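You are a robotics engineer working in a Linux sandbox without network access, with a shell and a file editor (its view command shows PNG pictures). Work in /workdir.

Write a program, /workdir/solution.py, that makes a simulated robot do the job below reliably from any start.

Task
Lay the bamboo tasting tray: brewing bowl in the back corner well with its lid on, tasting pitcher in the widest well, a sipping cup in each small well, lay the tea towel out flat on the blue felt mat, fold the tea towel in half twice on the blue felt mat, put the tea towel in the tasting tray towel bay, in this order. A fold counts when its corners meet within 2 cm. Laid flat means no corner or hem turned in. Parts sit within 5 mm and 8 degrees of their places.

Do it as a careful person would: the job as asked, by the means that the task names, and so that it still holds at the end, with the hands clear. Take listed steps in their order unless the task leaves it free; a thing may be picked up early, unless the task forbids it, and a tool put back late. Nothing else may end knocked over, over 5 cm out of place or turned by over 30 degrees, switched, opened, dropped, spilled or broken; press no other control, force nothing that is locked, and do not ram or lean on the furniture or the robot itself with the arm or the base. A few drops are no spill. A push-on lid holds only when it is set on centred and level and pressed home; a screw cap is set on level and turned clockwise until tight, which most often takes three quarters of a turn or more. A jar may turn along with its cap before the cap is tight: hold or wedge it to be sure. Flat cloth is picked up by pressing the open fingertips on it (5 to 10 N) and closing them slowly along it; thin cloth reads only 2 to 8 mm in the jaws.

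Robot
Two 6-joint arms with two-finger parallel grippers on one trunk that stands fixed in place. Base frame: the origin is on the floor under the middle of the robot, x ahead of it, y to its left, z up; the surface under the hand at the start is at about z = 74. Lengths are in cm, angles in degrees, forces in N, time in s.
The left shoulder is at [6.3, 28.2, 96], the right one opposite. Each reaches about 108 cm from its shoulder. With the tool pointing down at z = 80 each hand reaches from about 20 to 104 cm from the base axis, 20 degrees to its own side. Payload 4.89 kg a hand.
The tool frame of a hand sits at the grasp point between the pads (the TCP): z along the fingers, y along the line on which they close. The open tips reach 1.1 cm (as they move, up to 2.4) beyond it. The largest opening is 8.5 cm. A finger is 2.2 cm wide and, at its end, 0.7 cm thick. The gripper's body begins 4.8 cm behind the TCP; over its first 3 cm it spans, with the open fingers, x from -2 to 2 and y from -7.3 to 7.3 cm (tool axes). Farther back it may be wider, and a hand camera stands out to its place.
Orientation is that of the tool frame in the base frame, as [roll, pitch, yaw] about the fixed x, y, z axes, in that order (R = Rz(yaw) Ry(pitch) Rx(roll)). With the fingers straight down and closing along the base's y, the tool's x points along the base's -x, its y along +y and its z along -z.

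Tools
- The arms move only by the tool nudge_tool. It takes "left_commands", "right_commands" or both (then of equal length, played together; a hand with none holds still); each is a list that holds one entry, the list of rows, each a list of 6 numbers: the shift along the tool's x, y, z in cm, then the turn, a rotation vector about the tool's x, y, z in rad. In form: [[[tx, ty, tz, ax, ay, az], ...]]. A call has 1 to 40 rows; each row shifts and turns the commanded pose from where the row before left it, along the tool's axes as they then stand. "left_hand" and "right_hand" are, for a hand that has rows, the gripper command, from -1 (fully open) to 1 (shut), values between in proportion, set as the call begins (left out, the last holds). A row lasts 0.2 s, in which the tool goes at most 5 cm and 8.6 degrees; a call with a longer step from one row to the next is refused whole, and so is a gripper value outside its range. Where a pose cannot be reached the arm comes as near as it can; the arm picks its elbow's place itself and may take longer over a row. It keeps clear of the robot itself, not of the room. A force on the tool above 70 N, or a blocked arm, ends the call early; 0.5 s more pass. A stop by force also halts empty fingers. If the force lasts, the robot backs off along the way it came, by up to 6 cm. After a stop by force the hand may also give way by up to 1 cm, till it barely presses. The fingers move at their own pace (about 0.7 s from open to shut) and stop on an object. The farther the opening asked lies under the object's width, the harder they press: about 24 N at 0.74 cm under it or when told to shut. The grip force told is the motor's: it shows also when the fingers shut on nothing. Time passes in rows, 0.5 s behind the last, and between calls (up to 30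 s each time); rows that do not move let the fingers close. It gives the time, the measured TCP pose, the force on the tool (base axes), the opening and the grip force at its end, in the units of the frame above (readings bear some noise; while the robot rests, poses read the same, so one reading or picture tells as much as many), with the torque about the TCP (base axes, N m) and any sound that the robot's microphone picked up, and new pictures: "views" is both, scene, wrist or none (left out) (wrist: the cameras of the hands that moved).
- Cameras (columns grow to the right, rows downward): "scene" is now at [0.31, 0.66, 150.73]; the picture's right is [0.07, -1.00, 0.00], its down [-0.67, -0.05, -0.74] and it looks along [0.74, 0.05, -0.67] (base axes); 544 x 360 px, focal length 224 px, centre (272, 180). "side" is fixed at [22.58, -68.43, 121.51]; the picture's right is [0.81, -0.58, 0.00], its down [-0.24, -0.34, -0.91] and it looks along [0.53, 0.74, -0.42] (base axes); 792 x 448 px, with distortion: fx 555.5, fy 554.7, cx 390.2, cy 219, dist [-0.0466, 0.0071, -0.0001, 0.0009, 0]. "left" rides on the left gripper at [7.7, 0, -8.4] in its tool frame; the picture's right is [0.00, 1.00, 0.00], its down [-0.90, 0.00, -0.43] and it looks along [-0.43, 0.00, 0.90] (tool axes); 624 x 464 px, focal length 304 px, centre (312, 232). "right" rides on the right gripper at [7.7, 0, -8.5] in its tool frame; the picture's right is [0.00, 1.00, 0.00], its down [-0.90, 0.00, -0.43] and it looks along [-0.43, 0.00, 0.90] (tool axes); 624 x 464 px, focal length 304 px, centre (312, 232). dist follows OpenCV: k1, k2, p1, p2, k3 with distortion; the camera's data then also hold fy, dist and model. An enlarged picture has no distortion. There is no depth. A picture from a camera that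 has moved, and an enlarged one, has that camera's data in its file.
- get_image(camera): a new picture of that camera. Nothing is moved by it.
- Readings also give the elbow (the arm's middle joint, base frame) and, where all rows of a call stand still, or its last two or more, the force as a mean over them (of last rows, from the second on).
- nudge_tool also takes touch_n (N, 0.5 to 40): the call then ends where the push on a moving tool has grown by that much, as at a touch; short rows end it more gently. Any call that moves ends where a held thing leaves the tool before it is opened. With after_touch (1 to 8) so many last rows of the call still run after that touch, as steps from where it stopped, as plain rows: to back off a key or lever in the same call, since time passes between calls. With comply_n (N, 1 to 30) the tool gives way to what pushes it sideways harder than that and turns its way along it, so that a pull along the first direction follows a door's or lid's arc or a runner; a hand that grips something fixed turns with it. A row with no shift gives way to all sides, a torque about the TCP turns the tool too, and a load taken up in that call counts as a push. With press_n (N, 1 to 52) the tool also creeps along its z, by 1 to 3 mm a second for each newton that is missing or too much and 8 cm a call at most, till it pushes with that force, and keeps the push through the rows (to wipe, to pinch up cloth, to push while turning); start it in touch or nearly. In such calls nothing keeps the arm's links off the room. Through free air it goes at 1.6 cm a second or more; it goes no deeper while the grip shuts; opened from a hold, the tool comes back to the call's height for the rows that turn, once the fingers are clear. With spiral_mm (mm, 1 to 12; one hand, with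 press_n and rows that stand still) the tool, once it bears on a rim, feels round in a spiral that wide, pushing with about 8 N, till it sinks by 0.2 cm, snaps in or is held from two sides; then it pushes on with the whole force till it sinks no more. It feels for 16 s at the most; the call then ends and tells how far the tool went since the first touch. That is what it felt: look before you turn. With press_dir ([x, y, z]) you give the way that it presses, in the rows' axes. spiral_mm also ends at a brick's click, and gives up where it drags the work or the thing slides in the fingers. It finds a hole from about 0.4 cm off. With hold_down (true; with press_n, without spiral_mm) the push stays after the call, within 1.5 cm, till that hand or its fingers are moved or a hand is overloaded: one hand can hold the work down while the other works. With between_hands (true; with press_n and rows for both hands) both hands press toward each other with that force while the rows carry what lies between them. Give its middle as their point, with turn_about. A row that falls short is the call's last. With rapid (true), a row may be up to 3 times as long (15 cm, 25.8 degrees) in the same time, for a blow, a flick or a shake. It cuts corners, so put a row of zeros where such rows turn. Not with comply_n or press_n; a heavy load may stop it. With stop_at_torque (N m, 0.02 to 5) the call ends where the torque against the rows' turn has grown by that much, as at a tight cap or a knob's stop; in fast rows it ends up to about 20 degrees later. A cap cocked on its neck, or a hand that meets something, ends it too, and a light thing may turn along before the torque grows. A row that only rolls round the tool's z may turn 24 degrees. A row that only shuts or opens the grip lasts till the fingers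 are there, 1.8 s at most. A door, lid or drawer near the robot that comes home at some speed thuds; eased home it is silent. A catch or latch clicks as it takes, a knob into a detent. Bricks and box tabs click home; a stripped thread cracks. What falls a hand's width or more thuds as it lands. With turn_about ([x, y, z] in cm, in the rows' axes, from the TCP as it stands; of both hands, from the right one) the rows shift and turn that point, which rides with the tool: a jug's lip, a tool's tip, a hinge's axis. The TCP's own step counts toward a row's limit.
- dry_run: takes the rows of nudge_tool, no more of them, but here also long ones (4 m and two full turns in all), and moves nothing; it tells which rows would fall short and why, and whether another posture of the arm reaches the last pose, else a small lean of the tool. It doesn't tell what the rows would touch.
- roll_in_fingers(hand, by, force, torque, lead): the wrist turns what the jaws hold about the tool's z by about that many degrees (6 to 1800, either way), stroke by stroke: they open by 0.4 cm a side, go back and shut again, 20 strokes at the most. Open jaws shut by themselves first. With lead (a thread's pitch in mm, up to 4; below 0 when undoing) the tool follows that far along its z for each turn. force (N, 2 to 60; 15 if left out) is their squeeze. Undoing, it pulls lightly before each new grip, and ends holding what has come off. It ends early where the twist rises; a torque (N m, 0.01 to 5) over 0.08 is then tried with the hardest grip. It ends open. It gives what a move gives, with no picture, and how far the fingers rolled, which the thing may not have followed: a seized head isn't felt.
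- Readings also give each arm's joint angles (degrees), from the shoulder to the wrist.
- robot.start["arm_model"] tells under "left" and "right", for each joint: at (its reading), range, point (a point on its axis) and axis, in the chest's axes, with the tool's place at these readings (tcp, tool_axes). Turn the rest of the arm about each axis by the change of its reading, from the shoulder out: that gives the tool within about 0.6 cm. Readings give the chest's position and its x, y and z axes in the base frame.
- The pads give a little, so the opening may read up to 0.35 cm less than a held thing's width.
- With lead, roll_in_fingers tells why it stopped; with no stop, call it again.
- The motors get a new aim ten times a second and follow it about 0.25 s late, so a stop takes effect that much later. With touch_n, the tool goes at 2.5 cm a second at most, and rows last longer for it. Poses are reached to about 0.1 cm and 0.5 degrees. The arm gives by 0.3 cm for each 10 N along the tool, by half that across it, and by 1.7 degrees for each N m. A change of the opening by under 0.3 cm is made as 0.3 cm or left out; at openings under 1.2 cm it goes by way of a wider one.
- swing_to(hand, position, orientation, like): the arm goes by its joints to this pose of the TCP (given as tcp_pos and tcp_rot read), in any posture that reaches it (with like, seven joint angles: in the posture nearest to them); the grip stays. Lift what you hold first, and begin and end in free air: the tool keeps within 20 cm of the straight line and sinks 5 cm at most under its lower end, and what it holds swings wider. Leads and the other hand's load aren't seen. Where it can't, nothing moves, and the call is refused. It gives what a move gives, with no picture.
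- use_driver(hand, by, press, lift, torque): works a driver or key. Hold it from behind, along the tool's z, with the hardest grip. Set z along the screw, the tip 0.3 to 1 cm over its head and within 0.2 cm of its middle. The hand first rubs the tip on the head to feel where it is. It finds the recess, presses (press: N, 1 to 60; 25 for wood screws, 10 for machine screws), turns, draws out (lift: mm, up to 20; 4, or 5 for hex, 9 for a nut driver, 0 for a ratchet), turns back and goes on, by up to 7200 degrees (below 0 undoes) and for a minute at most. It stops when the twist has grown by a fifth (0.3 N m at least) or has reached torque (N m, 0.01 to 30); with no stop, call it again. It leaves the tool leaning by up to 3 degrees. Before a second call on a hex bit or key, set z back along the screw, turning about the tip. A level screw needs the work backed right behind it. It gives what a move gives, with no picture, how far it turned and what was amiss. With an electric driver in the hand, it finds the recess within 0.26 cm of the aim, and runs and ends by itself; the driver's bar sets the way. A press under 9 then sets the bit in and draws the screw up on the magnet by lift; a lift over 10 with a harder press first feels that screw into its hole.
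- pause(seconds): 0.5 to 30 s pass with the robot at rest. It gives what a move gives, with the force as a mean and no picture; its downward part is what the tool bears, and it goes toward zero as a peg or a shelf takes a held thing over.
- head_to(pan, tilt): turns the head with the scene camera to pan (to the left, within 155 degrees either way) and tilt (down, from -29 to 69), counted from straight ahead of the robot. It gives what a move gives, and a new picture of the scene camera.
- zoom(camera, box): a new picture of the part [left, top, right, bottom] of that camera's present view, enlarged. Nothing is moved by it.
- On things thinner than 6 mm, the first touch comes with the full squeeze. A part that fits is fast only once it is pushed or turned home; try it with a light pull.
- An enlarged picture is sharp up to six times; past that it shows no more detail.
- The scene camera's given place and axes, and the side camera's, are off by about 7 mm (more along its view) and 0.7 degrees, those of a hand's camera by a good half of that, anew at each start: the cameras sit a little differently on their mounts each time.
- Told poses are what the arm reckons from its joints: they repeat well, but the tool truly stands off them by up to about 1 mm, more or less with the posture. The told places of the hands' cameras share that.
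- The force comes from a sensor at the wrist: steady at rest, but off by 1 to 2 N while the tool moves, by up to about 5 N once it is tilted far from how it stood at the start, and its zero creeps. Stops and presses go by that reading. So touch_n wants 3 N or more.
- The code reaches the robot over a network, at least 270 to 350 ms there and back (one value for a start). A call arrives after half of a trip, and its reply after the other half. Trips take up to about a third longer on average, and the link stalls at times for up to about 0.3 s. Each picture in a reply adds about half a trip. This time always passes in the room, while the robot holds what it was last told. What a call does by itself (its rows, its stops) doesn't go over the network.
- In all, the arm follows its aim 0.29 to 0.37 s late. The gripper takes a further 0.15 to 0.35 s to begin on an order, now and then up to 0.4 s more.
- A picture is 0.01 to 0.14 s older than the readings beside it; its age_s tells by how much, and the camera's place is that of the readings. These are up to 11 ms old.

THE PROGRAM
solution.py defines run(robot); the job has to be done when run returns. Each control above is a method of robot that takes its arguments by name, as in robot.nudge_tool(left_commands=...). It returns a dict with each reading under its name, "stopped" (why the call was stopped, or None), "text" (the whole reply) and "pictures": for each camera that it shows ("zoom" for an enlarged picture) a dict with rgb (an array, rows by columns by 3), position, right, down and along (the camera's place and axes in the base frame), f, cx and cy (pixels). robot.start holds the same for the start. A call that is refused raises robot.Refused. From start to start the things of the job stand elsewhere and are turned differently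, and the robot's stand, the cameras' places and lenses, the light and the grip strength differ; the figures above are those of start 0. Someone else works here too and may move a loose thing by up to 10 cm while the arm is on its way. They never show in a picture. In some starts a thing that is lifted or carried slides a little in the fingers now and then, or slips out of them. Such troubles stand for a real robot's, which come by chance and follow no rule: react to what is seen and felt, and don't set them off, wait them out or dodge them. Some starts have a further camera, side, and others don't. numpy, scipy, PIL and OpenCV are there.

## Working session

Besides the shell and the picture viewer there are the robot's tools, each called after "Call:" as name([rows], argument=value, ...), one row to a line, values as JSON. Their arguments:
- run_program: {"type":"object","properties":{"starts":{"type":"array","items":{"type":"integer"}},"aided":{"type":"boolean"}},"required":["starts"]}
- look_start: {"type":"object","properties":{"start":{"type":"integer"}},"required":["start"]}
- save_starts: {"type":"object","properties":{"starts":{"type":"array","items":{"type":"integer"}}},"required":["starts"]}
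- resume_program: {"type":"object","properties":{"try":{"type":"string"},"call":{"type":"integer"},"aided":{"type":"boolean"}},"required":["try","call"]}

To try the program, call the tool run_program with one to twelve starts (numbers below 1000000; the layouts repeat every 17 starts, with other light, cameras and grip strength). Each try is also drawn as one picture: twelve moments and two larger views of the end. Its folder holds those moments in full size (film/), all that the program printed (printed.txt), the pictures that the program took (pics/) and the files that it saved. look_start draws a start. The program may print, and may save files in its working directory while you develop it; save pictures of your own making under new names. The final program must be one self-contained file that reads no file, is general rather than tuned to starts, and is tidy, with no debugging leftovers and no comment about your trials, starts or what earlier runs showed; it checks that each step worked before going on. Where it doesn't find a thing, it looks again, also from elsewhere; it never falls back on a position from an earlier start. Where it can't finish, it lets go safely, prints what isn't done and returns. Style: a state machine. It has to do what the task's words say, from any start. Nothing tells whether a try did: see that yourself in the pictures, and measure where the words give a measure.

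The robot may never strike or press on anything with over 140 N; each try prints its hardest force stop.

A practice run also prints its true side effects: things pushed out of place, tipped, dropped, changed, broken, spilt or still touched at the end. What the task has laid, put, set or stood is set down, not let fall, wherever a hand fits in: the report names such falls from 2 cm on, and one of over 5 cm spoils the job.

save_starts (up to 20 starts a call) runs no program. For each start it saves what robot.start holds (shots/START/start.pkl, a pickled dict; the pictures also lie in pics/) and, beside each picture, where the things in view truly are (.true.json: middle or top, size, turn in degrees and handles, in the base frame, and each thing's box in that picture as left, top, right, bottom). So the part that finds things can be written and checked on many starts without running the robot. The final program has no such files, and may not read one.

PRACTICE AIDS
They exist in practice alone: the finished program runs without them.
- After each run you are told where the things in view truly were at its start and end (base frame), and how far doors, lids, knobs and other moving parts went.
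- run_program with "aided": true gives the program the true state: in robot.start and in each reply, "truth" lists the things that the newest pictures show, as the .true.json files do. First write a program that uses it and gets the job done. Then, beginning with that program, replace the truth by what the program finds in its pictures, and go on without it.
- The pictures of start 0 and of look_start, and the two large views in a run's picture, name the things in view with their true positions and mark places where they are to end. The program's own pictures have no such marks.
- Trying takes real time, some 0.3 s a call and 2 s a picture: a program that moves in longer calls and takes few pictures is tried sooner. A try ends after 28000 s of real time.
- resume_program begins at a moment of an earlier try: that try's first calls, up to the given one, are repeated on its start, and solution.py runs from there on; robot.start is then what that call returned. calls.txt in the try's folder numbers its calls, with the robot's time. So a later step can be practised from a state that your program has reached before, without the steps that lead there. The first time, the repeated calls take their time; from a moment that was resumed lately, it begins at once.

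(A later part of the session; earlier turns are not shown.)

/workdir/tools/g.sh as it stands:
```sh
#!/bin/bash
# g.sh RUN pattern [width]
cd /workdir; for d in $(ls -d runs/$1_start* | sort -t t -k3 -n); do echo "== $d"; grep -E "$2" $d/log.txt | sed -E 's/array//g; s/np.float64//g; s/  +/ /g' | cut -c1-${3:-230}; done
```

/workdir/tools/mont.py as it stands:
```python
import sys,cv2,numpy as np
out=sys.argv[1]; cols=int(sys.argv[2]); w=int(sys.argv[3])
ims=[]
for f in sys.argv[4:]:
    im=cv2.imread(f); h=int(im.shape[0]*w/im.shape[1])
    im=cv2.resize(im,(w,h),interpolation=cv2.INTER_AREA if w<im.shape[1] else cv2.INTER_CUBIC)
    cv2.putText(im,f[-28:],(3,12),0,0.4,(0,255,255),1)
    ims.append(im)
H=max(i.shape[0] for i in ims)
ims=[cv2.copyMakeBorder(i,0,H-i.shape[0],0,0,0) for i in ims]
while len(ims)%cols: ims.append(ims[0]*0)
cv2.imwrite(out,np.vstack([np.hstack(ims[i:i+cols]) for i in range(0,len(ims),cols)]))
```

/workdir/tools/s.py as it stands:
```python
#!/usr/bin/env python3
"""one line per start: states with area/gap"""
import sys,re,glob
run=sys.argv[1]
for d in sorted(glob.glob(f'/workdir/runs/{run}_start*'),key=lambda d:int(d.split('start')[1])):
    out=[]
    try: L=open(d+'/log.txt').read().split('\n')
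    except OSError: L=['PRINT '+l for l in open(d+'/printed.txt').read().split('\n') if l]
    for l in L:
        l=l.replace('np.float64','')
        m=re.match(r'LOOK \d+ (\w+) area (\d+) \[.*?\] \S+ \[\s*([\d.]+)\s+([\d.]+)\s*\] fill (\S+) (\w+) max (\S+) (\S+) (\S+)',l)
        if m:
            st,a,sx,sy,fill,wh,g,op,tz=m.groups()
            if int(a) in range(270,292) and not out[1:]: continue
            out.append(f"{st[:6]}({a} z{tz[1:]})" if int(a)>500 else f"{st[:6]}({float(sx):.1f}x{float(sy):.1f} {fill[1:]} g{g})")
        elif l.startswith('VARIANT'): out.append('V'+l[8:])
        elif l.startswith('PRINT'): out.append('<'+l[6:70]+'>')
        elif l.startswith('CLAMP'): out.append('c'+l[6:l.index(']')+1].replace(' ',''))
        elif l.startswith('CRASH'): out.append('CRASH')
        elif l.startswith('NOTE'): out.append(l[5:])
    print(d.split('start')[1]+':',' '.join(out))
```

Call:
run_program(starts=[0,1,2,3,4,5,6,7,8,9,10,11], aided=true)

```text
start 0: the program ran to its end; ended at 183 s after 84 calls; force stops 0; side effects: none; picture: runs/032_start0/film.png
truly, at the start (base frame, cm): bamboo tasting tray middle [73.7, 30.3, 75.1], turned -91.0 degrees; brewing bowl middle [91.9, 48.8, 76.4], turned -7.0 degrees; tasting pitcher middle [90.9, 25.2, 76.4], turned -3.0 degrees; sipping cup middle [91.5, 16.2, 75.4], turned 2.0 degrees; sipping cup middle [104.1, 18.1, 75.4], turned -13.0 degrees; brewing bowl lid middle [96.8, 34.3, 75.3], turned 4.0 degrees; tea towel middle [77.4, -31.9, 75.4], its own corners [[80.0, -33.5, 74.1], [85.5, -37.3, 74.1], [72.6, -39.1, 74.1], [66.9, -22.2, 74.7]], 37% lying open; blue felt mat top [81.0, -5.5, 74.4], turned -90.0 degrees; tasting tray towel bay top [73.6, 23.5, 74.6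], turned -91.0 degrees; bamboo size sign middle [74.0, -56.0, 80.9], turned -85.0 degrees
truly, at the end (base frame, cm): bamboo tasting tray middle [73.7, 30.3, 75.1], turned -91.0 degrees; brewing bowl middle [91.9, 48.8, 76.4], turned -7.0 degrees; tasting pitcher middle [90.9, 25.2, 76.4], turned -3.0 degrees; sipping cup middle [91.5, 16.2, 75.4], turned 2.0 degrees; sipping cup middle [104.1, 18.1, 75.4], turned -13.0 degrees; brewing bowl lid middle [96.8, 34.3, 75.3], turned 4.0 degrees; tea towel middle [80.4, -4.3, 74.6], its own corners [[94.9, -18.2, 74.5], [67.4, -19.6, 74.5], [66.6, 9.8, 74.5], [92.5, 11.2, 75.9]], 99% lying open; blue felt mat top [81.0, -5.5, 74.4], turned -90.0 degrees; tasting tray towel bay top [73.6, 23.5, 74.6], turned -91.0 degrees

start 1: the program ran to its end; ended at 184 s after 84 calls; force stops 0; side effects: none; picture: runs/032_start1/film.png
truly, at the start (base frame, cm): bamboo tasting tray middle [72.2, 36.6, 75.1], turned -86.0 degrees; brewing bowl middle [93.8, 48.5, 76.4], turned 17.0 degrees; tasting pitcher middle [94.2, 27.5, 76.4], turned -7.0 degrees; sipping cup middle [89.0, 16.7, 75.4], turned 9.0 degrees; sipping cup middle [104.8, 15.4, 75.4], turned -21.0 degrees; brewing bowl lid middle [96.0, 35.7, 75.3], turned 3.0 degrees; tea towel middle [77.4, -31.9, 75.4], its own corners [[80.0, -33.5, 74.1], [85.5, -37.3, 74.1], [72.6, -39.1, 74.1], [66.9, -22.2, 74.7]], 37% lying open; blue felt mat top [81.0, -5.5, 74.4], turned -90.0 degrees; tasting tray towel bay top [72.7, 29.8, 74.6], turned -86.0 degrees; bamboo size sign middle [74.0, -56.0, 80.9], turned -85.0 degrees; folded green t-shirt middle [74.3, -55.7, 77.1], turned -89.0 degrees; folded green t-shirt middle [75.4, -56.4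, 75.0], turned -91.0 degrees
truly, at the end (base frame, cm): bamboo tasting tray middle [72.2, 36.6, 75.1], turned -86.0 degrees; brewing bowl middle [93.8, 48.5, 76.4], turned 17.0 degrees; tasting pitcher middle [94.2, 27.5, 76.4], turned -7.0 degrees; sipping cup middle [89.0, 16.7, 75.4], turned 9.0 degrees; sipping cup middle [104.8, 15.4, 75.4], turned -21.0 degrees; brewing bowl lid middle [96.0, 35.7, 75.3], turned 3.0 degrees; tea towel middle [79.7, -6.2, 74.5], its own corners [[93.5, 8.7, 74.5], [95.3, -18.7, 74.5], [65.8, -20.5, 74.5], [65.4, 5.3, 76.0]], 99% lying open; blue felt mat top [81.0, -5.5, 74.4], turned -90.0 degrees; tasting tray towel bay top [72.7, 29.8, 74.6], turned -86.0 degrees

start 2: the program ran to its end; ended at 182 s after 86 calls; force stops 0; side effects: none; picture: runs/032_start2/film.png
truly, at the start (base frame, cm): bamboo tasting tray middle [74.0, 32.7, 75.1], turned -86.0 degrees; brewing bowl middle [93.2, 45.3, 76.4], turned 11.0 degrees; tasting pitcher middle [94.6, 27.7, 76.4], turned -10.0 degrees; sipping cup middle [90.8, 19.5, 75.4], turned -14.0 degrees; sipping cup middle [101.0, 17.4, 75.4], turned 21.0 degrees; brewing bowl lid middle [96.8, 35.9, 75.3], turned 2.0 degrees; tea towel middle [77.4, -31.9, 75.4], its own corners [[80.0, -33.5, 74.1], [85.5, -37.3, 74.1], [72.6, -39.1, 74.1], [66.9, -22.2, 74.7]], 37% lying open; blue felt mat top [81.0, -5.5, 74.4], turned -90.0 degrees; tasting tray towel bay top [74.4, 25.9, 74.6], turned -86.0 degrees
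truly, at the end (base frame, cm): bamboo tasting tray middle [74.0, 32.7, 75.1], turned -86.0 degrees; brewing bowl middle [93.2, 45.3, 76.4], turned 11.0 degrees; tasting pitcher middle [94.6, 27.7, 76.4], turned -10.0 degrees; sipping cup middle [90.8, 19.5, 75.4], turned -14.0 degrees; sipping cup middle [101.0, 17.4, 75.4], turned 21.0 degrees; brewing bowl lid middle [96.8, 35.9, 75.3], turned 2.0 degrees; tea towel middle [79.8, -6.6, 74.6], its own corners [[93.5, 8.4, 74.5], [95.2, -19.3, 74.5], [65.8, -20.4, 74.5], [65.2, 5.1, 74.7]], 97% lying open; blue felt mat top [81.0, -5.5, 74.4], turned -90.0 degrees; tasting tray towel bay top [74.4, 25.9, 74.6], turned -86.0 degrees

start 3: the program ran to its end; ended at 180 s after 82 calls; force stops 0; side effects: none; picture: runs/032_start3/film.png
truly, at the start (base frame, cm): bamboo tasting tray middle [72.8, 36.4, 75.1], turned -96.0 degrees; brewing bowl middle [94.2, 49.5, 76.4], turned -22.0 degrees; tasting pitcher middle [92.6, 27.2, 76.4], turned -4.0 degrees; sipping cup middle [91.0, 15.9, 75.4], turned 3.0 degrees; sipping cup middle [103.6, 7.7, 75.4], turned -34.0 degrees; brewing bowl lid middle [95.3, 38.0, 75.3], turned -14.0 degrees; tea towel middle [77.4, -31.9, 75.4], its own corners [[80.0, -33.5, 74.1], [85.5, -37.3, 74.1], [72.6, -39.1, 74.1], [66.9, -22.2, 74.7]], 37% lying open; blue felt mat top [81.0, -5.5, 74.4], turned -90.0 degrees; tasting tray towel bay top [72.1, 29.6, 74.6], turned -96.0 degrees; bamboo size sign middle [74.0, -56.0, 80.9], turned -85.0 degrees; folded green t-shirt middle [74.3, -55.7, 77.1], turned -89.0 degrees; folded green t-shirt middle [75.4, -56.4, 75.0], turned -91.0 degrees
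truly, at the end (base frame, cm): bamboo tasting tray middle [72.8, 36.4, 75.1], turned -96.0 degrees; brewing bowl middle [94.2, 49.5, 76.4], turned -22.0 degrees; tasting pitcher middle [92.6, 27.2, 76.4], turned -4.0 degrees; sipping cup middle [91.0, 15.9, 75.4], turned 3.0 degrees; sipping cup middle [103.6, 7.7, 75.4], turned -34.0 degrees; brewing bowl lid middle [95.3, 38.0, 75.3], turned -14.0 degrees; tea towel middle [80.3, -6.5, 74.6], its own corners [[95.1, 7.0, 74.5], [95.1, -15.2, 74.5], [65.4, -15.3, 74.5], [65.4, 6.2, 74.7]], 90% lying open; blue felt mat top [81.0, -5.5, 74.4], turned -90.0 degrees; tasting tray towel bay top [72.1, 29.6, 74.6], turned -96.0 degrees

start 4: the program ran to its end; ended at 187 s after 83 calls; force stops 0; side effects: none; picture: runs/032_start4/film.png
truly, at the start (base frame, cm): bamboo tasting tray middle [71.6, 35.5, 75.1], turned -88.0 degrees; brewing bowl middle [101.4, 36.8, 76.4], turned -3.0 degrees; tasting pitcher middle [87.8, 26.3, 76.4], turned 12.0 degrees; sipping cup middle [91.0, 16.3, 75.4], turned 5.0 degrees; sipping cup middle [96.4, 24.9, 75.4], turned -22.0 degrees; brewing bowl lid middle [91.4, 40.0, 75.3], turned 3.0 degrees; tea towel middle [77.4, -31.9, 75.4], its own corners [[80.0, -33.5, 74.1], [85.5, -37.3, 74.1], [72.6, -39.1, 74.1], [66.9, -22.2, 74.7]], 37% lying open; blue felt mat top [81.0, -5.5, 74.4], turned -90.0 degrees; tasting tray towel bay top [71.8, 28.7, 74.6], turned -88.0 degrees; bamboo size sign middle [74.0, -56.0, 80.9], turned -85.0 degrees; folded green t-shirt middle [74.3, -55.7, 77.1], turned -89.0 degrees; folded green t-shirt middle [75.4, -56.4, 75.0], turned -91.0 degrees
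truly, at the end (base frame, cm): bamboo tasting tray middle [71.6, 35.5, 75.1], turned -88.0 degrees; brewing bowl middle [101.4, 36.8, 76.4], turned -3.0 degrees; tasting pitcher middle [87.8, 26.3, 76.4], turned 12.0 degrees; sipping cup middle [91.0, 16.3, 75.4], turned 5.0 degrees; sipping cup middle [96.4, 24.9, 75.4], turned -22.0 degrees; brewing bowl lid middle [91.4, 40.0, 75.3], turned 3.0 degrees; tea towel middle [78.8, -6.1, 74.5], its own corners [[92.4, 8.8, 74.5], [94.3, -18.5, 74.5], [64.9, -20.6, 74.5], [64.3, 6.1, 75.0]], 100% lying open; blue felt mat top [81.0, -5.5, 74.4], turned -90.0 degrees; tasting tray towel bay top [71.8, 28.7, 74.6], turned -88.0 degrees

start 5: the program ran to its end; ended at 182 s after 82 calls; force stops 0; side effects: none; picture: runs/032_start5/film.png
truly, at the start (base frame, cm): bamboo tasting tray middle [73.3, 36.4, 75.1], turned -94.0 degrees; brewing bowl middle [97.3, 47.7, 76.4], turned 16.0 degrees; tasting pitcher middle [94.0, 28.0, 76.4], turned 0.0 degrees; sipping cup middle [91.6, 17.1, 75.4], turned 4.0 degrees; sipping cup middle [100.4, 19.0, 75.4], turned 5.0 degrees; brewing bowl lid middle [97.5, 35.9, 75.3], turned 3.0 degrees; tea towel middle [77.4, -31.9, 75.4], its own corners [[80.0, -33.5, 74.1], [85.5, -37.3, 74.1], [72.6, -39.1, 74.1], [66.9, -22.2, 74.7]], 37% lying open; blue felt mat top [81.0, -5.5, 74.4], turned -90.0 degrees; tasting tray towel bay top [72.8, 29.6, 74.6], turned -94.0 degrees
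truly, at the end (base frame, cm): bamboo tasting tray middle [73.3, 36.4, 75.1], turned -94.0 degrees; brewing bowl middle [97.3, 47.7, 76.4], turned 16.0 degrees; tasting pitcher middle [94.0, 28.0, 76.4], turned 0.0 degrees; sipping cup middle [91.6, 17.1, 75.4], turned 4.0 degrees; sipping cup middle [100.4, 19.0, 75.4], turned 5.0 degrees; brewing bowl lid middle [97.5, 35.9, 75.3], turned 3.0 degrees; tea towel middle [78.8, -6.1, 74.5], its own corners [[92.7, 8.6, 74.5], [94.2, -18.8, 74.5], [64.9, -20.0, 74.6], [64.9, 6.1, 74.6]], 99% lying open; blue felt mat top [81.0, -5.5, 74.4], turned -90.0 degrees; tasting tray towel bay top [72.8, 29.6, 74.6], turned -94.0 degrees

start 6: the program ran to its end; ended at 183 s after 85 calls; force stops 0; side effects: none; picture: runs/032_start6/film.png
truly, at the start (base frame, cm): bamboo tasting tray middle [72.8, 34.3, 75.1], turned -91.0 degrees; brewing bowl middle [97.0, 44.5, 76.4], turned -24.0 degrees; tasting pitcher middle [93.6, 26.7, 76.4], turned 4.0 degrees; sipping cup middle [89.1, 18.6, 75.4], turned -23.0 degrees; sipping cup middle [103.5, 18.4, 75.4], turned -5.0 degrees; brewing bowl lid middle [95.8, 35.2, 75.3], turned 4.0 degrees; tea towel middle [77.4, -31.9, 75.4], its own corners [[80.0, -33.5, 74.1], [85.5, -37.3, 74.1], [72.6, -39.1, 74.1], [66.9, -22.2, 74.7]], 37% lying open; blue felt mat top [81.0, -5.5, 74.4], turned -90.0 degrees; tasting tray towel bay top [72.6, 27.5, 74.6], turned -91.0 degrees; bamboo size sign middle [74.0, -56.0, 80.9], turned -85.0 degrees; folded green t-shirt middle [74.3, -55.7, 77.1], turned -89.0 degrees
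truly, at the end (base frame, cm): bamboo tasting tray middle [72.8, 34.3, 75.1], turned -91.0 degrees; brewing bowl middle [97.0, 44.5, 76.4], turned -24.0 degrees; tasting pitcher middle [93.6, 26.7, 76.4], turned 4.0 degrees; sipping cup middle [89.1, 18.6, 75.4], turned -23.0 degrees; sipping cup middle [103.5, 18.4, 75.4], turned -5.0 degrees; brewing bowl lid middle [95.8, 35.2, 75.3], turned 4.0 degrees; tea towel middle [80.3, -4.4, 74.6], its own corners [[94.6, -18.4, 74.5], [67.0, -19.4, 74.5], [67.1, 9.9, 74.5], [92.6, 11.1, 74.5]], 97% lying open; blue felt mat top [81.0, -5.5, 74.4], turned -90.0 degrees; tasting tray towel bay top [72.6, 27.5, 74.6], turned -91.0 degrees

start 7: the program ran to its end; ended at 177 s after 82 calls; force stops 0; side effects: none; picture: runs/032_start7/film.png
truly, at the start (base frame, cm): bamboo tasting tray middle [74.0, 35.4, 75.1], turned -88.0 degrees; brewing bowl middle [92.3, 44.0, 76.4], turned 4.0 degrees; tasting pitcher middle [91.5, 27.5, 76.4], turned -6.0 degrees; sipping cup middle [90.3, 15.4, 75.4], turned -2.0 degrees; sipping cup middle [104.9, 16.1, 75.4], turned 22.0 degrees; brewing bowl lid middle [94.0, 35.7, 75.3], turned -6.0 degrees; tea towel middle [77.4, -31.9, 75.4], its own corners [[80.0, -33.5, 74.1], [85.5, -37.3, 74.1], [72.6, -39.1, 74.1], [66.9, -22.2, 74.7]], 37% lying open; blue felt mat top [81.0, -5.5, 74.4], turned -90.0 degrees; tasting tray towel bay top [74.2, 28.6, 74.6], turned -88.0 degrees
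truly, at the end (base frame, cm): bamboo tasting tray middle [74.0, 35.4, 75.1], turned -88.0 degrees; brewing bowl middle [92.3, 44.0, 76.4], turned 4.0 degrees; tasting pitcher middle [91.5, 27.5, 76.4], turned -6.0 degrees; sipping cup middle [90.3, 15.4, 75.4], turned -2.0 degrees; sipping cup middle [104.9, 16.1, 75.4], turned 22.0 degrees; brewing bowl lid middle [94.0, 35.7, 75.3], turned -6.0 degrees; tea towel middle [79.8, -6.2, 74.5], its own corners [[93.7, 8.6, 74.5], [95.4, -19.0, 74.5], [65.7, -20.4, 74.5], [64.0, 6.3, 74.5]], 100% lying open; blue felt mat top [81.0, -5.5, 74.4], turned -90.0 degrees; tasting tray towel bay top [74.2, 28.6, 74.6], turned -88.0 degrees

start 8: the program ran to its end; ended at 173 s after 82 calls; force stops 0; side effects: none; picture: runs/032_start8/film.png
truly, at the start (base frame, cm): bamboo tasting tray middle [74.0, 32.0, 75.1], turned -90.0 degrees; brewing bowl middle [96.0, 47.1, 76.4], turned -3.0 degrees; tasting pitcher middle [91.9, 27.1, 76.4], turned -2.0 degrees; sipping cup middle [91.3, 14.8, 75.4], turned -3.0 degrees; sipping cup middle [100.4, 12.9, 75.4], turned 26.0 degrees; brewing bowl lid middle [92.5, 35.7, 75.3], turned 27.0 degrees; tea towel middle [77.4, -31.9, 75.4], its own corners [[80.0, -33.5, 74.1], [85.5, -37.3, 74.1], [72.6, -39.1, 74.1], [66.9, -22.2, 74.7]], 37% lying open; blue felt mat top [81.0, -5.5, 74.4], turned -90.0 degrees; tasting tray towel bay top [74.0, 25.2, 74.6], turned -90.0 degrees; bamboo size sign middle [74.0, -56.0, 80.9], turned -85.0 degrees; folded green t-shirt middle [74.3, -55.7, 77.1], turned -89.0 degrees; folded green t-shirt middle [75.4, -56.4, 75.0], turned -91.0 degrees
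truly, at the end (base frame, cm): bamboo tasting tray middle [74.0, 32.0, 75.1], turned -90.0 degrees; brewing bowl middle [96.0, 47.1, 76.4], turned -3.0 degrees; tasting pitcher middle [91.9, 27.1, 76.4], turned -2.0 degrees; sipping cup middle [91.3, 14.8, 75.4], turned -3.0 degrees; sipping cup middle [100.4, 12.9, 75.4], turned 26.0 degrees; brewing bowl lid middle [92.5, 35.7, 75.3], turned 27.0 degrees; tea towel middle [80.3, -7.0, 74.6], its own corners [[95.1, 6.8, 74.5], [95.0, -20.5, 74.5], [65.6, -20.0, 74.5], [65.3, 6.4, 74.6]], 98% lying open; blue felt mat top [81.0, -5.5, 74.4], turned -90.0 degrees; tasting tray towel bay top [74.0, 25.2, 74.6], turned -90.0 degrees

start 9: the program ran to its end; ended at 173 s after 82 calls; force stops 0; side effects: none; picture: runs/032_start9/film.png
truly, at the start (base frame, cm): bamboo tasting tray middle [74.6, 33.8, 75.1], turned -89.0 degrees; brewing bowl middle [97.5, 47.7, 76.4], turned -1.0 degrees; tasting pitcher middle [94.3, 27.3, 76.4], turned -4.0 degrees; sipping cup middle [91.3, 14.4, 75.4], turned -11.0 degrees; sipping cup middle [101.4, 19.7, 75.4], turned -2.0 degrees; brewing bowl lid middle [91.2, 39.7, 75.3], turned 1.0 degrees; tea towel middle [77.4, -31.9, 75.4], its own corners [[80.0, -33.5, 74.1], [85.5, -37.3, 74.1], [72.6, -39.1, 74.1], [66.9, -22.2, 74.7]], 37% lying open; blue felt mat top [81.0, -5.5, 74.4], turned -90.0 degrees; tasting tray towel bay top [74.7, 27.0, 74.6], turned -89.0 degrees
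truly, at the end (base frame, cm): bamboo tasting tray middle [74.6, 33.8, 75.1], turned -89.0 degrees; brewing bowl middle [97.5, 47.7, 76.4], turned -1.0 degrees; tasting pitcher middle [94.3, 27.3, 76.4], turned -4.0 degrees; sipping cup middle [91.3, 14.4, 75.4], turned -11.0 degrees; sipping cup middle [101.4, 19.7, 75.4], turned -2.0 degrees; brewing bowl lid middle [91.2, 39.7, 75.3], turned 1.0 degrees; tea towel middle [79.9, -6.2, 74.6], its own corners [[93.6, 8.7, 74.5], [95.3, -18.7, 75.5], [65.9, -20.2, 74.5], [65.2, 5.9, 74.8]], 98% lying open; blue felt mat top [81.0, -5.5, 74.4], turned -90.0 degrees; tasting tray towel bay top [74.7, 27.0, 74.6], turned -89.0 degrees

start 10: the program ran to its end; ended at 182 s after 82 calls; force stops 0; side effects: none; picture: runs/032_start10/film.png
truly, at the start (base frame, cm): bamboo tasting tray middle [72.3, 32.0, 75.1], turned -94.0 degrees; brewing bowl middle [94.5, 45.7, 76.4], turned 5.0 degrees; tasting pitcher middle [90.5, 24.4, 76.4], turned -9.0 degrees; sipping cup middle [89.6, 16.9, 75.4], turned -2.0 degrees; sipping cup middle [99.0, 15.8, 75.4], turned 11.0 degrees; brewing bowl lid middle [96.7, 35.4, 75.3], turned -15.0 degrees; tea towel middle [77.4, -31.9, 75.4], its own corners [[80.0, -33.5, 74.1], [85.5, -37.3, 74.1], [72.6, -39.1, 74.1], [66.9, -22.2, 74.7]], 37% lying open; blue felt mat top [81.0, -5.5, 74.4], turned -90.0 degrees; tasting tray towel bay top [71.8, 25.2, 74.6], turned -94.0 degrees
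truly, at the end (base frame, cm): bamboo tasting tray middle [72.3, 32.0, 75.1], turned -94.0 degrees; brewing bowl middle [94.5, 45.7, 76.4], turned 5.0 degrees; tasting pitcher middle [90.5, 24.4, 76.4], turned -9.0 degrees; sipping cup middle [89.6, 16.9, 75.4], turned -2.0 degrees; sipping cup middle [99.0, 15.8, 75.4], turned 11.0 degrees; brewing bowl lid middle [96.7, 35.4, 75.3], turned -15.0 degrees; tea towel middle [79.7, -6.0, 74.5], its own corners [[93.4, 8.9, 74.5], [95.1, -18.7, 74.5], [65.6, -20.2, 74.5], [64.6, 6.2, 75.1]], 99% lying open; blue felt mat top [81.0, -5.5, 74.4], turned -90.0 degrees; tasting tray towel bay top [71.8, 25.2, 74.6], turned -94.0 degrees

start 11: the program ran to its end; ended at 176 s after 82 calls; force stops 0; side effects: none; picture: runs/032_start11/film.png
truly, at the start (base frame, cm): bamboo tasting tray middle [73.4, 36.6, 75.1], turned -89.0 degrees; brewing bowl middle [98.4, 43.9, 76.4], turned 2.0 degrees; tasting pitcher middle [94.1, 27.2, 76.4], turned -5.0 degrees; sipping cup middle [90.1, 15.4, 75.4], turned -16.0 degrees; sipping cup middle [102.1, 9.8, 75.4], turned -13.0 degrees; brewing bowl lid middle [90.5, 35.5, 75.3], turned 1.0 degrees; tea towel middle [77.4, -31.9, 75.4], its own corners [[80.0, -33.5, 74.1], [85.5, -37.3, 74.1], [72.6, -39.1, 74.1], [66.9, -22.2, 74.7]], 37% lying open; blue felt mat top [81.0, -5.5, 74.4], turned -90.0 degrees; tasting tray towel bay top [73.6, 29.8, 74.6], turned -89.0 degrees; bamboo size sign middle [74.0, -56.0, 80.9], turned -85.0 degrees; folded green t-shirt middle [74.3, -55.7, 77.1], turned -89.0 degrees; folded green t-shirt middle [75.4, -56.4, 75.0], turned -91.0 degrees
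truly, at the end (base frame, cm): bamboo tasting tray middle [73.4, 36.6, 75.1], turned -89.0 degrees; brewing bowl middle [98.4, 43.9, 76.4], turned 2.0 degrees; tasting pitcher middle [94.1, 27.2, 76.4], turned -5.0 degrees; sipping cup middle [90.1, 15.4, 75.4], turned -16.0 degrees; sipping cup middle [102.1, 9.8, 75.4], turned -13.0 degrees; brewing bowl lid middle [90.5, 35.5, 75.3], turned 1.0 degrees; tea towel middle [79.2, -6.9, 74.6], its own corners [[94.1, 6.9, 74.5], [94.1, -19.6, 74.5], [64.5, -20.3, 74.5], [64.3, 6.5, 74.6]], 98% lying open; blue felt mat top [81.0, -5.5, 74.4], turned -90.0 degrees; tasting tray towel bay top [73.6, 29.8, 74.6], turned -89.0 degrees
```

```bash
cd /workdir; tools/s.py 032; tools/g.sh 032 "^LAID" 200 | head -80
```

```text
0: A27/95 P28/96 M27/96 B25/91 E28/95 fold_o(804 z5.9) <Not done: fold the towel in half; fold it in half again; put it >
1: P27/95 M27/96 B27/96 E27/95 A27/97 fold_o(797 z6.1) <Not done: fold the towel in half; fold it in half again; put it >
2: M27/94 B24/83 E28/94 A28/95 P28/95 fold_o(788 z6.2) <Not done: fold the towel in half; fold it in half again; put it >
3: B25/94 E27/96 A28/99 P28/99 M22/89 open_o(720 z5.5) <Not done: lay the towel out flat on the mat; fold the towel in h>
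4: E27/95 A27/97 P27/97 M27/97 B27/97 fold_o(806 z6.2) <Not done: fold the towel in half; fold it in half again; put it >
5: A26/93 M27/93 E27/91 P28/96 B27/97 fold_o(803 z5.6) <Not done: fold the towel in half; fold it in half again; put it >
6: P27/94 B27/94 A28/94 M28/94 E28/93 fold_o(791 z5.7) <Not done: fold the towel in half; fold it in half again; put it >
7: M28/95 E28/91 P28/96 B26/94 A28/97 fold_o(813 z5.3) <Not done: fold the towel in half; fold it in half again; put it >
8: B26/89 A28/97 M28/97 E28/95 P27/97 fold_o(805 z5.8) <Not done: fold the towel in half; fold it in half again; put it >
9: E27/94 P28/96 B27/96 A27/96 M28/96 fold_o(798 z5.9) <Not done: fold the towel in half; fold it in half again; put it >
10: A27/95 B27/95 P28/96 E28/95 M28/96 fold_o(807 z5.4) <Not done: fold the towel in half; fold it in half again; put it >
11: P27/98 E28/97 M28/98 A28/99 B26/95 fold_o(797 z6.5) <Not done: fold the towel in half; fold it in half again; put it >
== runs/032_start0
LAID A [[93.3, 9.1, 74.5], [95.2, -18.3, 74.5], [65.8, -19.6, 74.5], [66.7, 4.2, 77.9]] 0.95 77.9
LAID P [[93.5, 8.7, 74.5], [95.3, -18.8, 74.5], [65.8, -20.0, 75.0], [66.9, 3.9, 77.6]] 0.96 77.6
LAID M [[93.6, 8.5, 74.5], [95.2, -18.9, 74.5], [65.8, -20.1, 75.0], [66.9, 4.2, 77.6]] 0.96 77.6
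LAID B [[92.4, 8.6, 74.5], [93.9, -16.7, 74.5], [65.0, -19.9, 75.2], [65.7, 3.9, 77.8]] 0.91 77.8
LAID E [[94.9, -18.2, 74.5], [67.4, -19.6, 74.5], [66.6, 9.9, 74.6], [90.8, 8.6, 77.7]] 0.95 77.7
== runs/032_start1
LAID P [[93.3, 8.6, 74.5], [95.1, -18.8, 74.5], [65.9, -20.6, 75.4], [66.7, 4.7, 76.8]] 0.95 77.3
LAID M [[93.5, 8.5, 74.5], [95.2, -18.9, 74.5], [65.9, -20.4, 75.4], [66.9, 4.9, 76.6]] 0.96 77.1
LAID B [[92.6, 8.5, 74.5], [94.2, -18.9, 74.5], [65.0, -20.7, 75.6], [65.9, 5.0, 76.6]] 0.96 77.1
LAID E [[95.2, -17.8, 74.5], [67.8, -19.7, 74.5], [66.2, 9.8, 74.9], [91.5, 8.8, 76.7]] 0.95 77.2
LAID A [[93.5, 8.7, 74.5], [95.3, -18.7, 74.5], [66.2, -20.7, 75.8], [66.8, 5.0, 76.5]] 0.97 77.0
== runs/032_start2
LAID M [[93.3, 8.7, 74.5], [95.3, -18.7, 74.5], [65.8, -19.5, 74.5], [66.2, 4.7, 74.8]] 0.94 76.8
LAID B [[92.3, 8.5, 74.5], [93.9, -15.4, 75.4], [65.2, -17.3, 74.5], [65.1, 4.7, 74.9]] 0.83 78.1
LAID E [[94.9, -17.8, 74.5], [67.2, -19.7, 74.5], [67.0, 9.9, 74.5], [91.4, 9.4, 74.8]] 0.94 77.0
LAID A [[93.4, 8.6, 74.5], [95.1, -19.1, 74.5], [65.8, -19.9, 75.6], [66.2, 4.6, 74.6]] 0.95 77.2
LAID P [[93.5, 8.4, 74.5], [95.2, -19.3, 74.5], [65.8, -20.1, 75.6], [66.1, 4.7, 74.9]] 0.95 77.0
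== runs/032_start3
LAID B [[89.7, 7.4, 74.5], [94.2, -17.3, 74.5], [65.0, -20.2, 75.7], [65.7, 5.8, 77.2]] 0.94 77.2
LAID E [[93.0, -19.5, 74.5], [65.7, -19.2, 74.5], [66.7, 10.4, 75.2], [92.4, 8.6, 77.2]] 0.96 77.5
LAID A [[95.1, 7.0, 74.5], [95.1, -20.5, 74.5], [66.1, -20.3, 76.4], [66.9, 5.9, 77.0]] 0.99 77.0
LAID P [[95.3, 6.7, 74.5], [95.1, -21.0, 74.5], [66.0, -20.4, 76.3], [66.9, 5.7, 77.0]] 0.99 77.0
LAID M [[95.1, 7.0, 74.5], [95.1, -15.2, 74.5], [65.5, -14.8, 75.8], [66.8, 5.8, 77.1]] 0.89 77.2
== runs/032_start4
LAID E [[93.9, -17.8, 74.5], [66.8, -19.1, 74.5], [66.4, 10.4, 74.6], [92.2, 8.9, 76.0]] 0.95 77.3
LAID A [[93.4, 8.5, 74.5], [95.2, -18.7, 74.5], [66.3, -20.6, 76.1], [66.8, 5.7, 75.9]] 0.97 77.1
LAID P [[93.4, 8.5, 74.5], [95.3, -18.8, 74.5], [66.6, -20.6, 76.5], [66.8, 5.6, 75.9]] 0.97 77.1
LAID M [[93.5, 8.6, 74.5], [95.4, -18.7, 74.5], [66.7, -20.6, 76.5], [66.9, 5.7, 75.8]] 0.97 77.0
LAID B [[92.4, 8.8, 74.5], [94.3, -18.5, 74.5], [65.6, -20.6, 76.5], [65.8, 5.7, 75.8]] 0.97 77.0
== runs/032_start5
LAID A [[93.6, 8.3, 74.5], [93.7, -17.6, 74.5], [68.1, -19.6, 74.5], [66.9, 5.5, 76.3]] 0.93 76.9
LAID M [[93.5, 8.5, 74.5], [94.8, -18.9, 74.5], [67.9, -19.8, 74.5], [66.9, 5.6, 76.3]] 0.93 77.0
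LAID E [[94.4, -18.0, 74.5], [67.0, -19.0, 74.5], [67.0, 7.8, 74.5], [92.5, 8.7, 76.4]] 0.91 77.2
LAID P [[93.7, 8.3, 74.5], [95.1, -19.3, 74.5], [65.7, -19.6, 74.6], [67.0, 5.5, 76.1]] 0.96 76.9
LAID B [[92.7, 8.6, 74.5], [94.2, -18.8, 74.5], [64.7, -19.6, 74.7], [66.0, 5.7, 76.1]] 0.97 76.8
== runs/032_start6
LAID P [[93.8, 8.5, 74.5], [95.2, -18.8, 74.5], [66.0, -18.9, 75.2], [67.0, 4.4, 77.7]] 0.94 77.7
LAID B [[92.7, 8.5, 74.5], [94.1, -18.6, 74.5], [65.0, -19.1, 75.5], [66.0, 4.3, 77.8]] 0.94 77.8
LAID A [[93.5, 9.0, 74.5], [95.3, -18.6, 74.5], [66.2, -19.2, 75.6], [66.8, 4.3, 77.9]] 0.94 77.9
LAID M [[93.8, 8.7, 74.5], [95.3, -18.8, 74.5], [66.2, -19.1, 75.6], [67.0, 4.3, 77.7]] 0.94 77.7
LAID E [[94.6, -18.4, 74.5], [67.0, -19.4, 74.5], [67.8, 10.0, 75.0], [90.9, 8.5, 77.6]] 0.93 77.6
== runs/032_start7
LAID M [[93.4, 8.6, 74.5], [95.2, -18.9, 74.5], [65.8, -20.2, 75.5], [66.8, 5.1, 78.2]] 0.95 78.2
LAID E [[94.1, -18.2, 74.5], [66.6, -17.5, 74.5], [66.2, 9.7, 75.1], [92.2, 8.6, 78.0]] 0.91 78.0
LAID P [[93.6, 8.5, 74.5], [95.3, -19.0, 74.5], [66.1, -20.3, 76.1], [66.9, 5.4, 77.9]] 0.96 77.9
LAID B [[92.8, 7.8, 74.5], [94.0, -18.2, 74.7], [65.2, -20.3, 76.3], [65.9, 5.8, 77.9]] 0.94 77.9
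LAID A [[93.7, 8.6, 74.5], [95.4, -19.0, 74.5], [66.3, -20.6, 76.3], [66.9, 5.7, 78.0]] 0.97 78.0
== runs/032_start8
LAID B [[92.4, 8.4, 74.5], [93.5, -17.6, 75.2], [65.0, -19.7, 74.5], [65.9, 6.0, 77.2]] 0.89 77.2
LAID A [[94.9, 7.1, 74.5], [94.9, -20.4, 74.5], [65.5, -19.7, 74.7], [66.8, 6.1, 77.3]] 0.97 77.3
LAID M [[94.9, 7.4, 74.5], [95.1, -20.2, 74.5], [65.6, -19.7, 74.6], [66.8, 6.0, 77.3]] 0.97 77.3
LAID E [[93.2, -19.6, 74.5], [65.7, -19.1, 74.5], [67.0, 10.3, 74.6], [92.7, 8.7, 77.1]] 0.95 77.2
LAID P [[95.1, 6.8, 74.5], [94.9, -20.5, 74.5], [65.5, -20.0, 75.0], [66.8, 6.1, 77.2]] 0.97 77.2
== runs/032_start9
LAID E [[94.7, -17.8, 74.5], [67.3, -19.5, 74.8], [66.5, 10.1, 74.5], [92.1, 8.8, 75.8]] 0.94 77.3
LAID P [[93.5, 8.3, 74.5], [95.2, -19.2, 74.9], [65.9, -20.4, 75.6], [66.8, 5.3, 75.6]] 0.96 77.2
LAID B [[92.7, 8.5, 74.5], [94.1, -18.6, 75.6], [65.0, -20.3, 75.5], [66.0, 5.5, 75.6]] 0.96 77.1
LAID A [[93.6, 8.7, 74.5], [95.3, -18.7, 75.3], [66.1, -20.3, 75.4], [66.9, 5.5, 75.7]] 0.96 77.0
LAID M [[93.7, 8.7, 74.5], [95.3, -18.8, 75.5], [66.1, -20.3, 75.3], [67.0, 5.4, 75.5]] 0.96 76.8
== runs/032_start10
LAID A [[93.4, 9.3, 74.5], [95.3, -18.0, 74.5], [66.0, -19.9, 74.5], [67.0, 5.9, 77.1]] 0.95 77.1
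LAID B [[91.1, 10.6, 74.5], [94.2, -16.6, 74.5], [65.0, -20.0, 74.8], [65.8, 6.0, 77.2]] 0.95 77.2
LAID P [[93.5, 9.3, 74.5], [95.2, -18.2, 74.5], [66.0, -20.2, 75.2], [67.0, 6.0, 77.0]] 0.96 77.0
LAID E [[95.4, -18.0, 74.5], [67.9, -19.5, 74.5], [66.6, 9.9, 74.9], [92.7, 8.5, 76.9]] 0.95 77.4
LAID M [[93.4, 8.9, 74.5], [95.1, -18.7, 74.5], [65.9, -20.4, 75.6], [66.8, 5.5, 76.8]] 0.96 77.1
== runs/032_start11
LAID P [[94.9, 6.9, 74.5], [94.8, -20.4, 74.5], [65.7, -20.3, 75.9], [66.8, 6.1, 77.3]] 0.98 77.3
LAID E [[92.9, -19.7, 74.5], [65.4, -19.1, 74.5], [66.2, 10.2, 75.2], [92.8, 8.6, 77.2]] 0.97 77.3
LAID M [[95.0, 7.2, 74.5], [95.1, -20.4, 74.5], [66.3, -20.3, 76.4], [66.7, 6.3, 77.2]] 0.98 77.2
LAID A [[95.2, 6.8, 74.5], [95.0, -20.7, 74.5], [66.2, -20.4, 76.5], [66.9, 6.3, 76.9]] 0.99 76.9
LAID B [[94.1, 6.9, 74.5], [94.1, -19.6, 74.5], [65.2, -20.3, 76.6], [65.7, 6.2, 77.2]] 0.95 77.2
```

```bash
cd /workdir && python3 tools/mont.py out/m.png 4 440 $(for i in 0 1 2 3 4 5 6 7 8 9 10 11; do ls runs/032_start$i/v_*.png | tail -1; done); python3 tools/mont.py out/m2.png 3 600 runs/032_start[012]/j_hang.png
```

```text
(no output)
```

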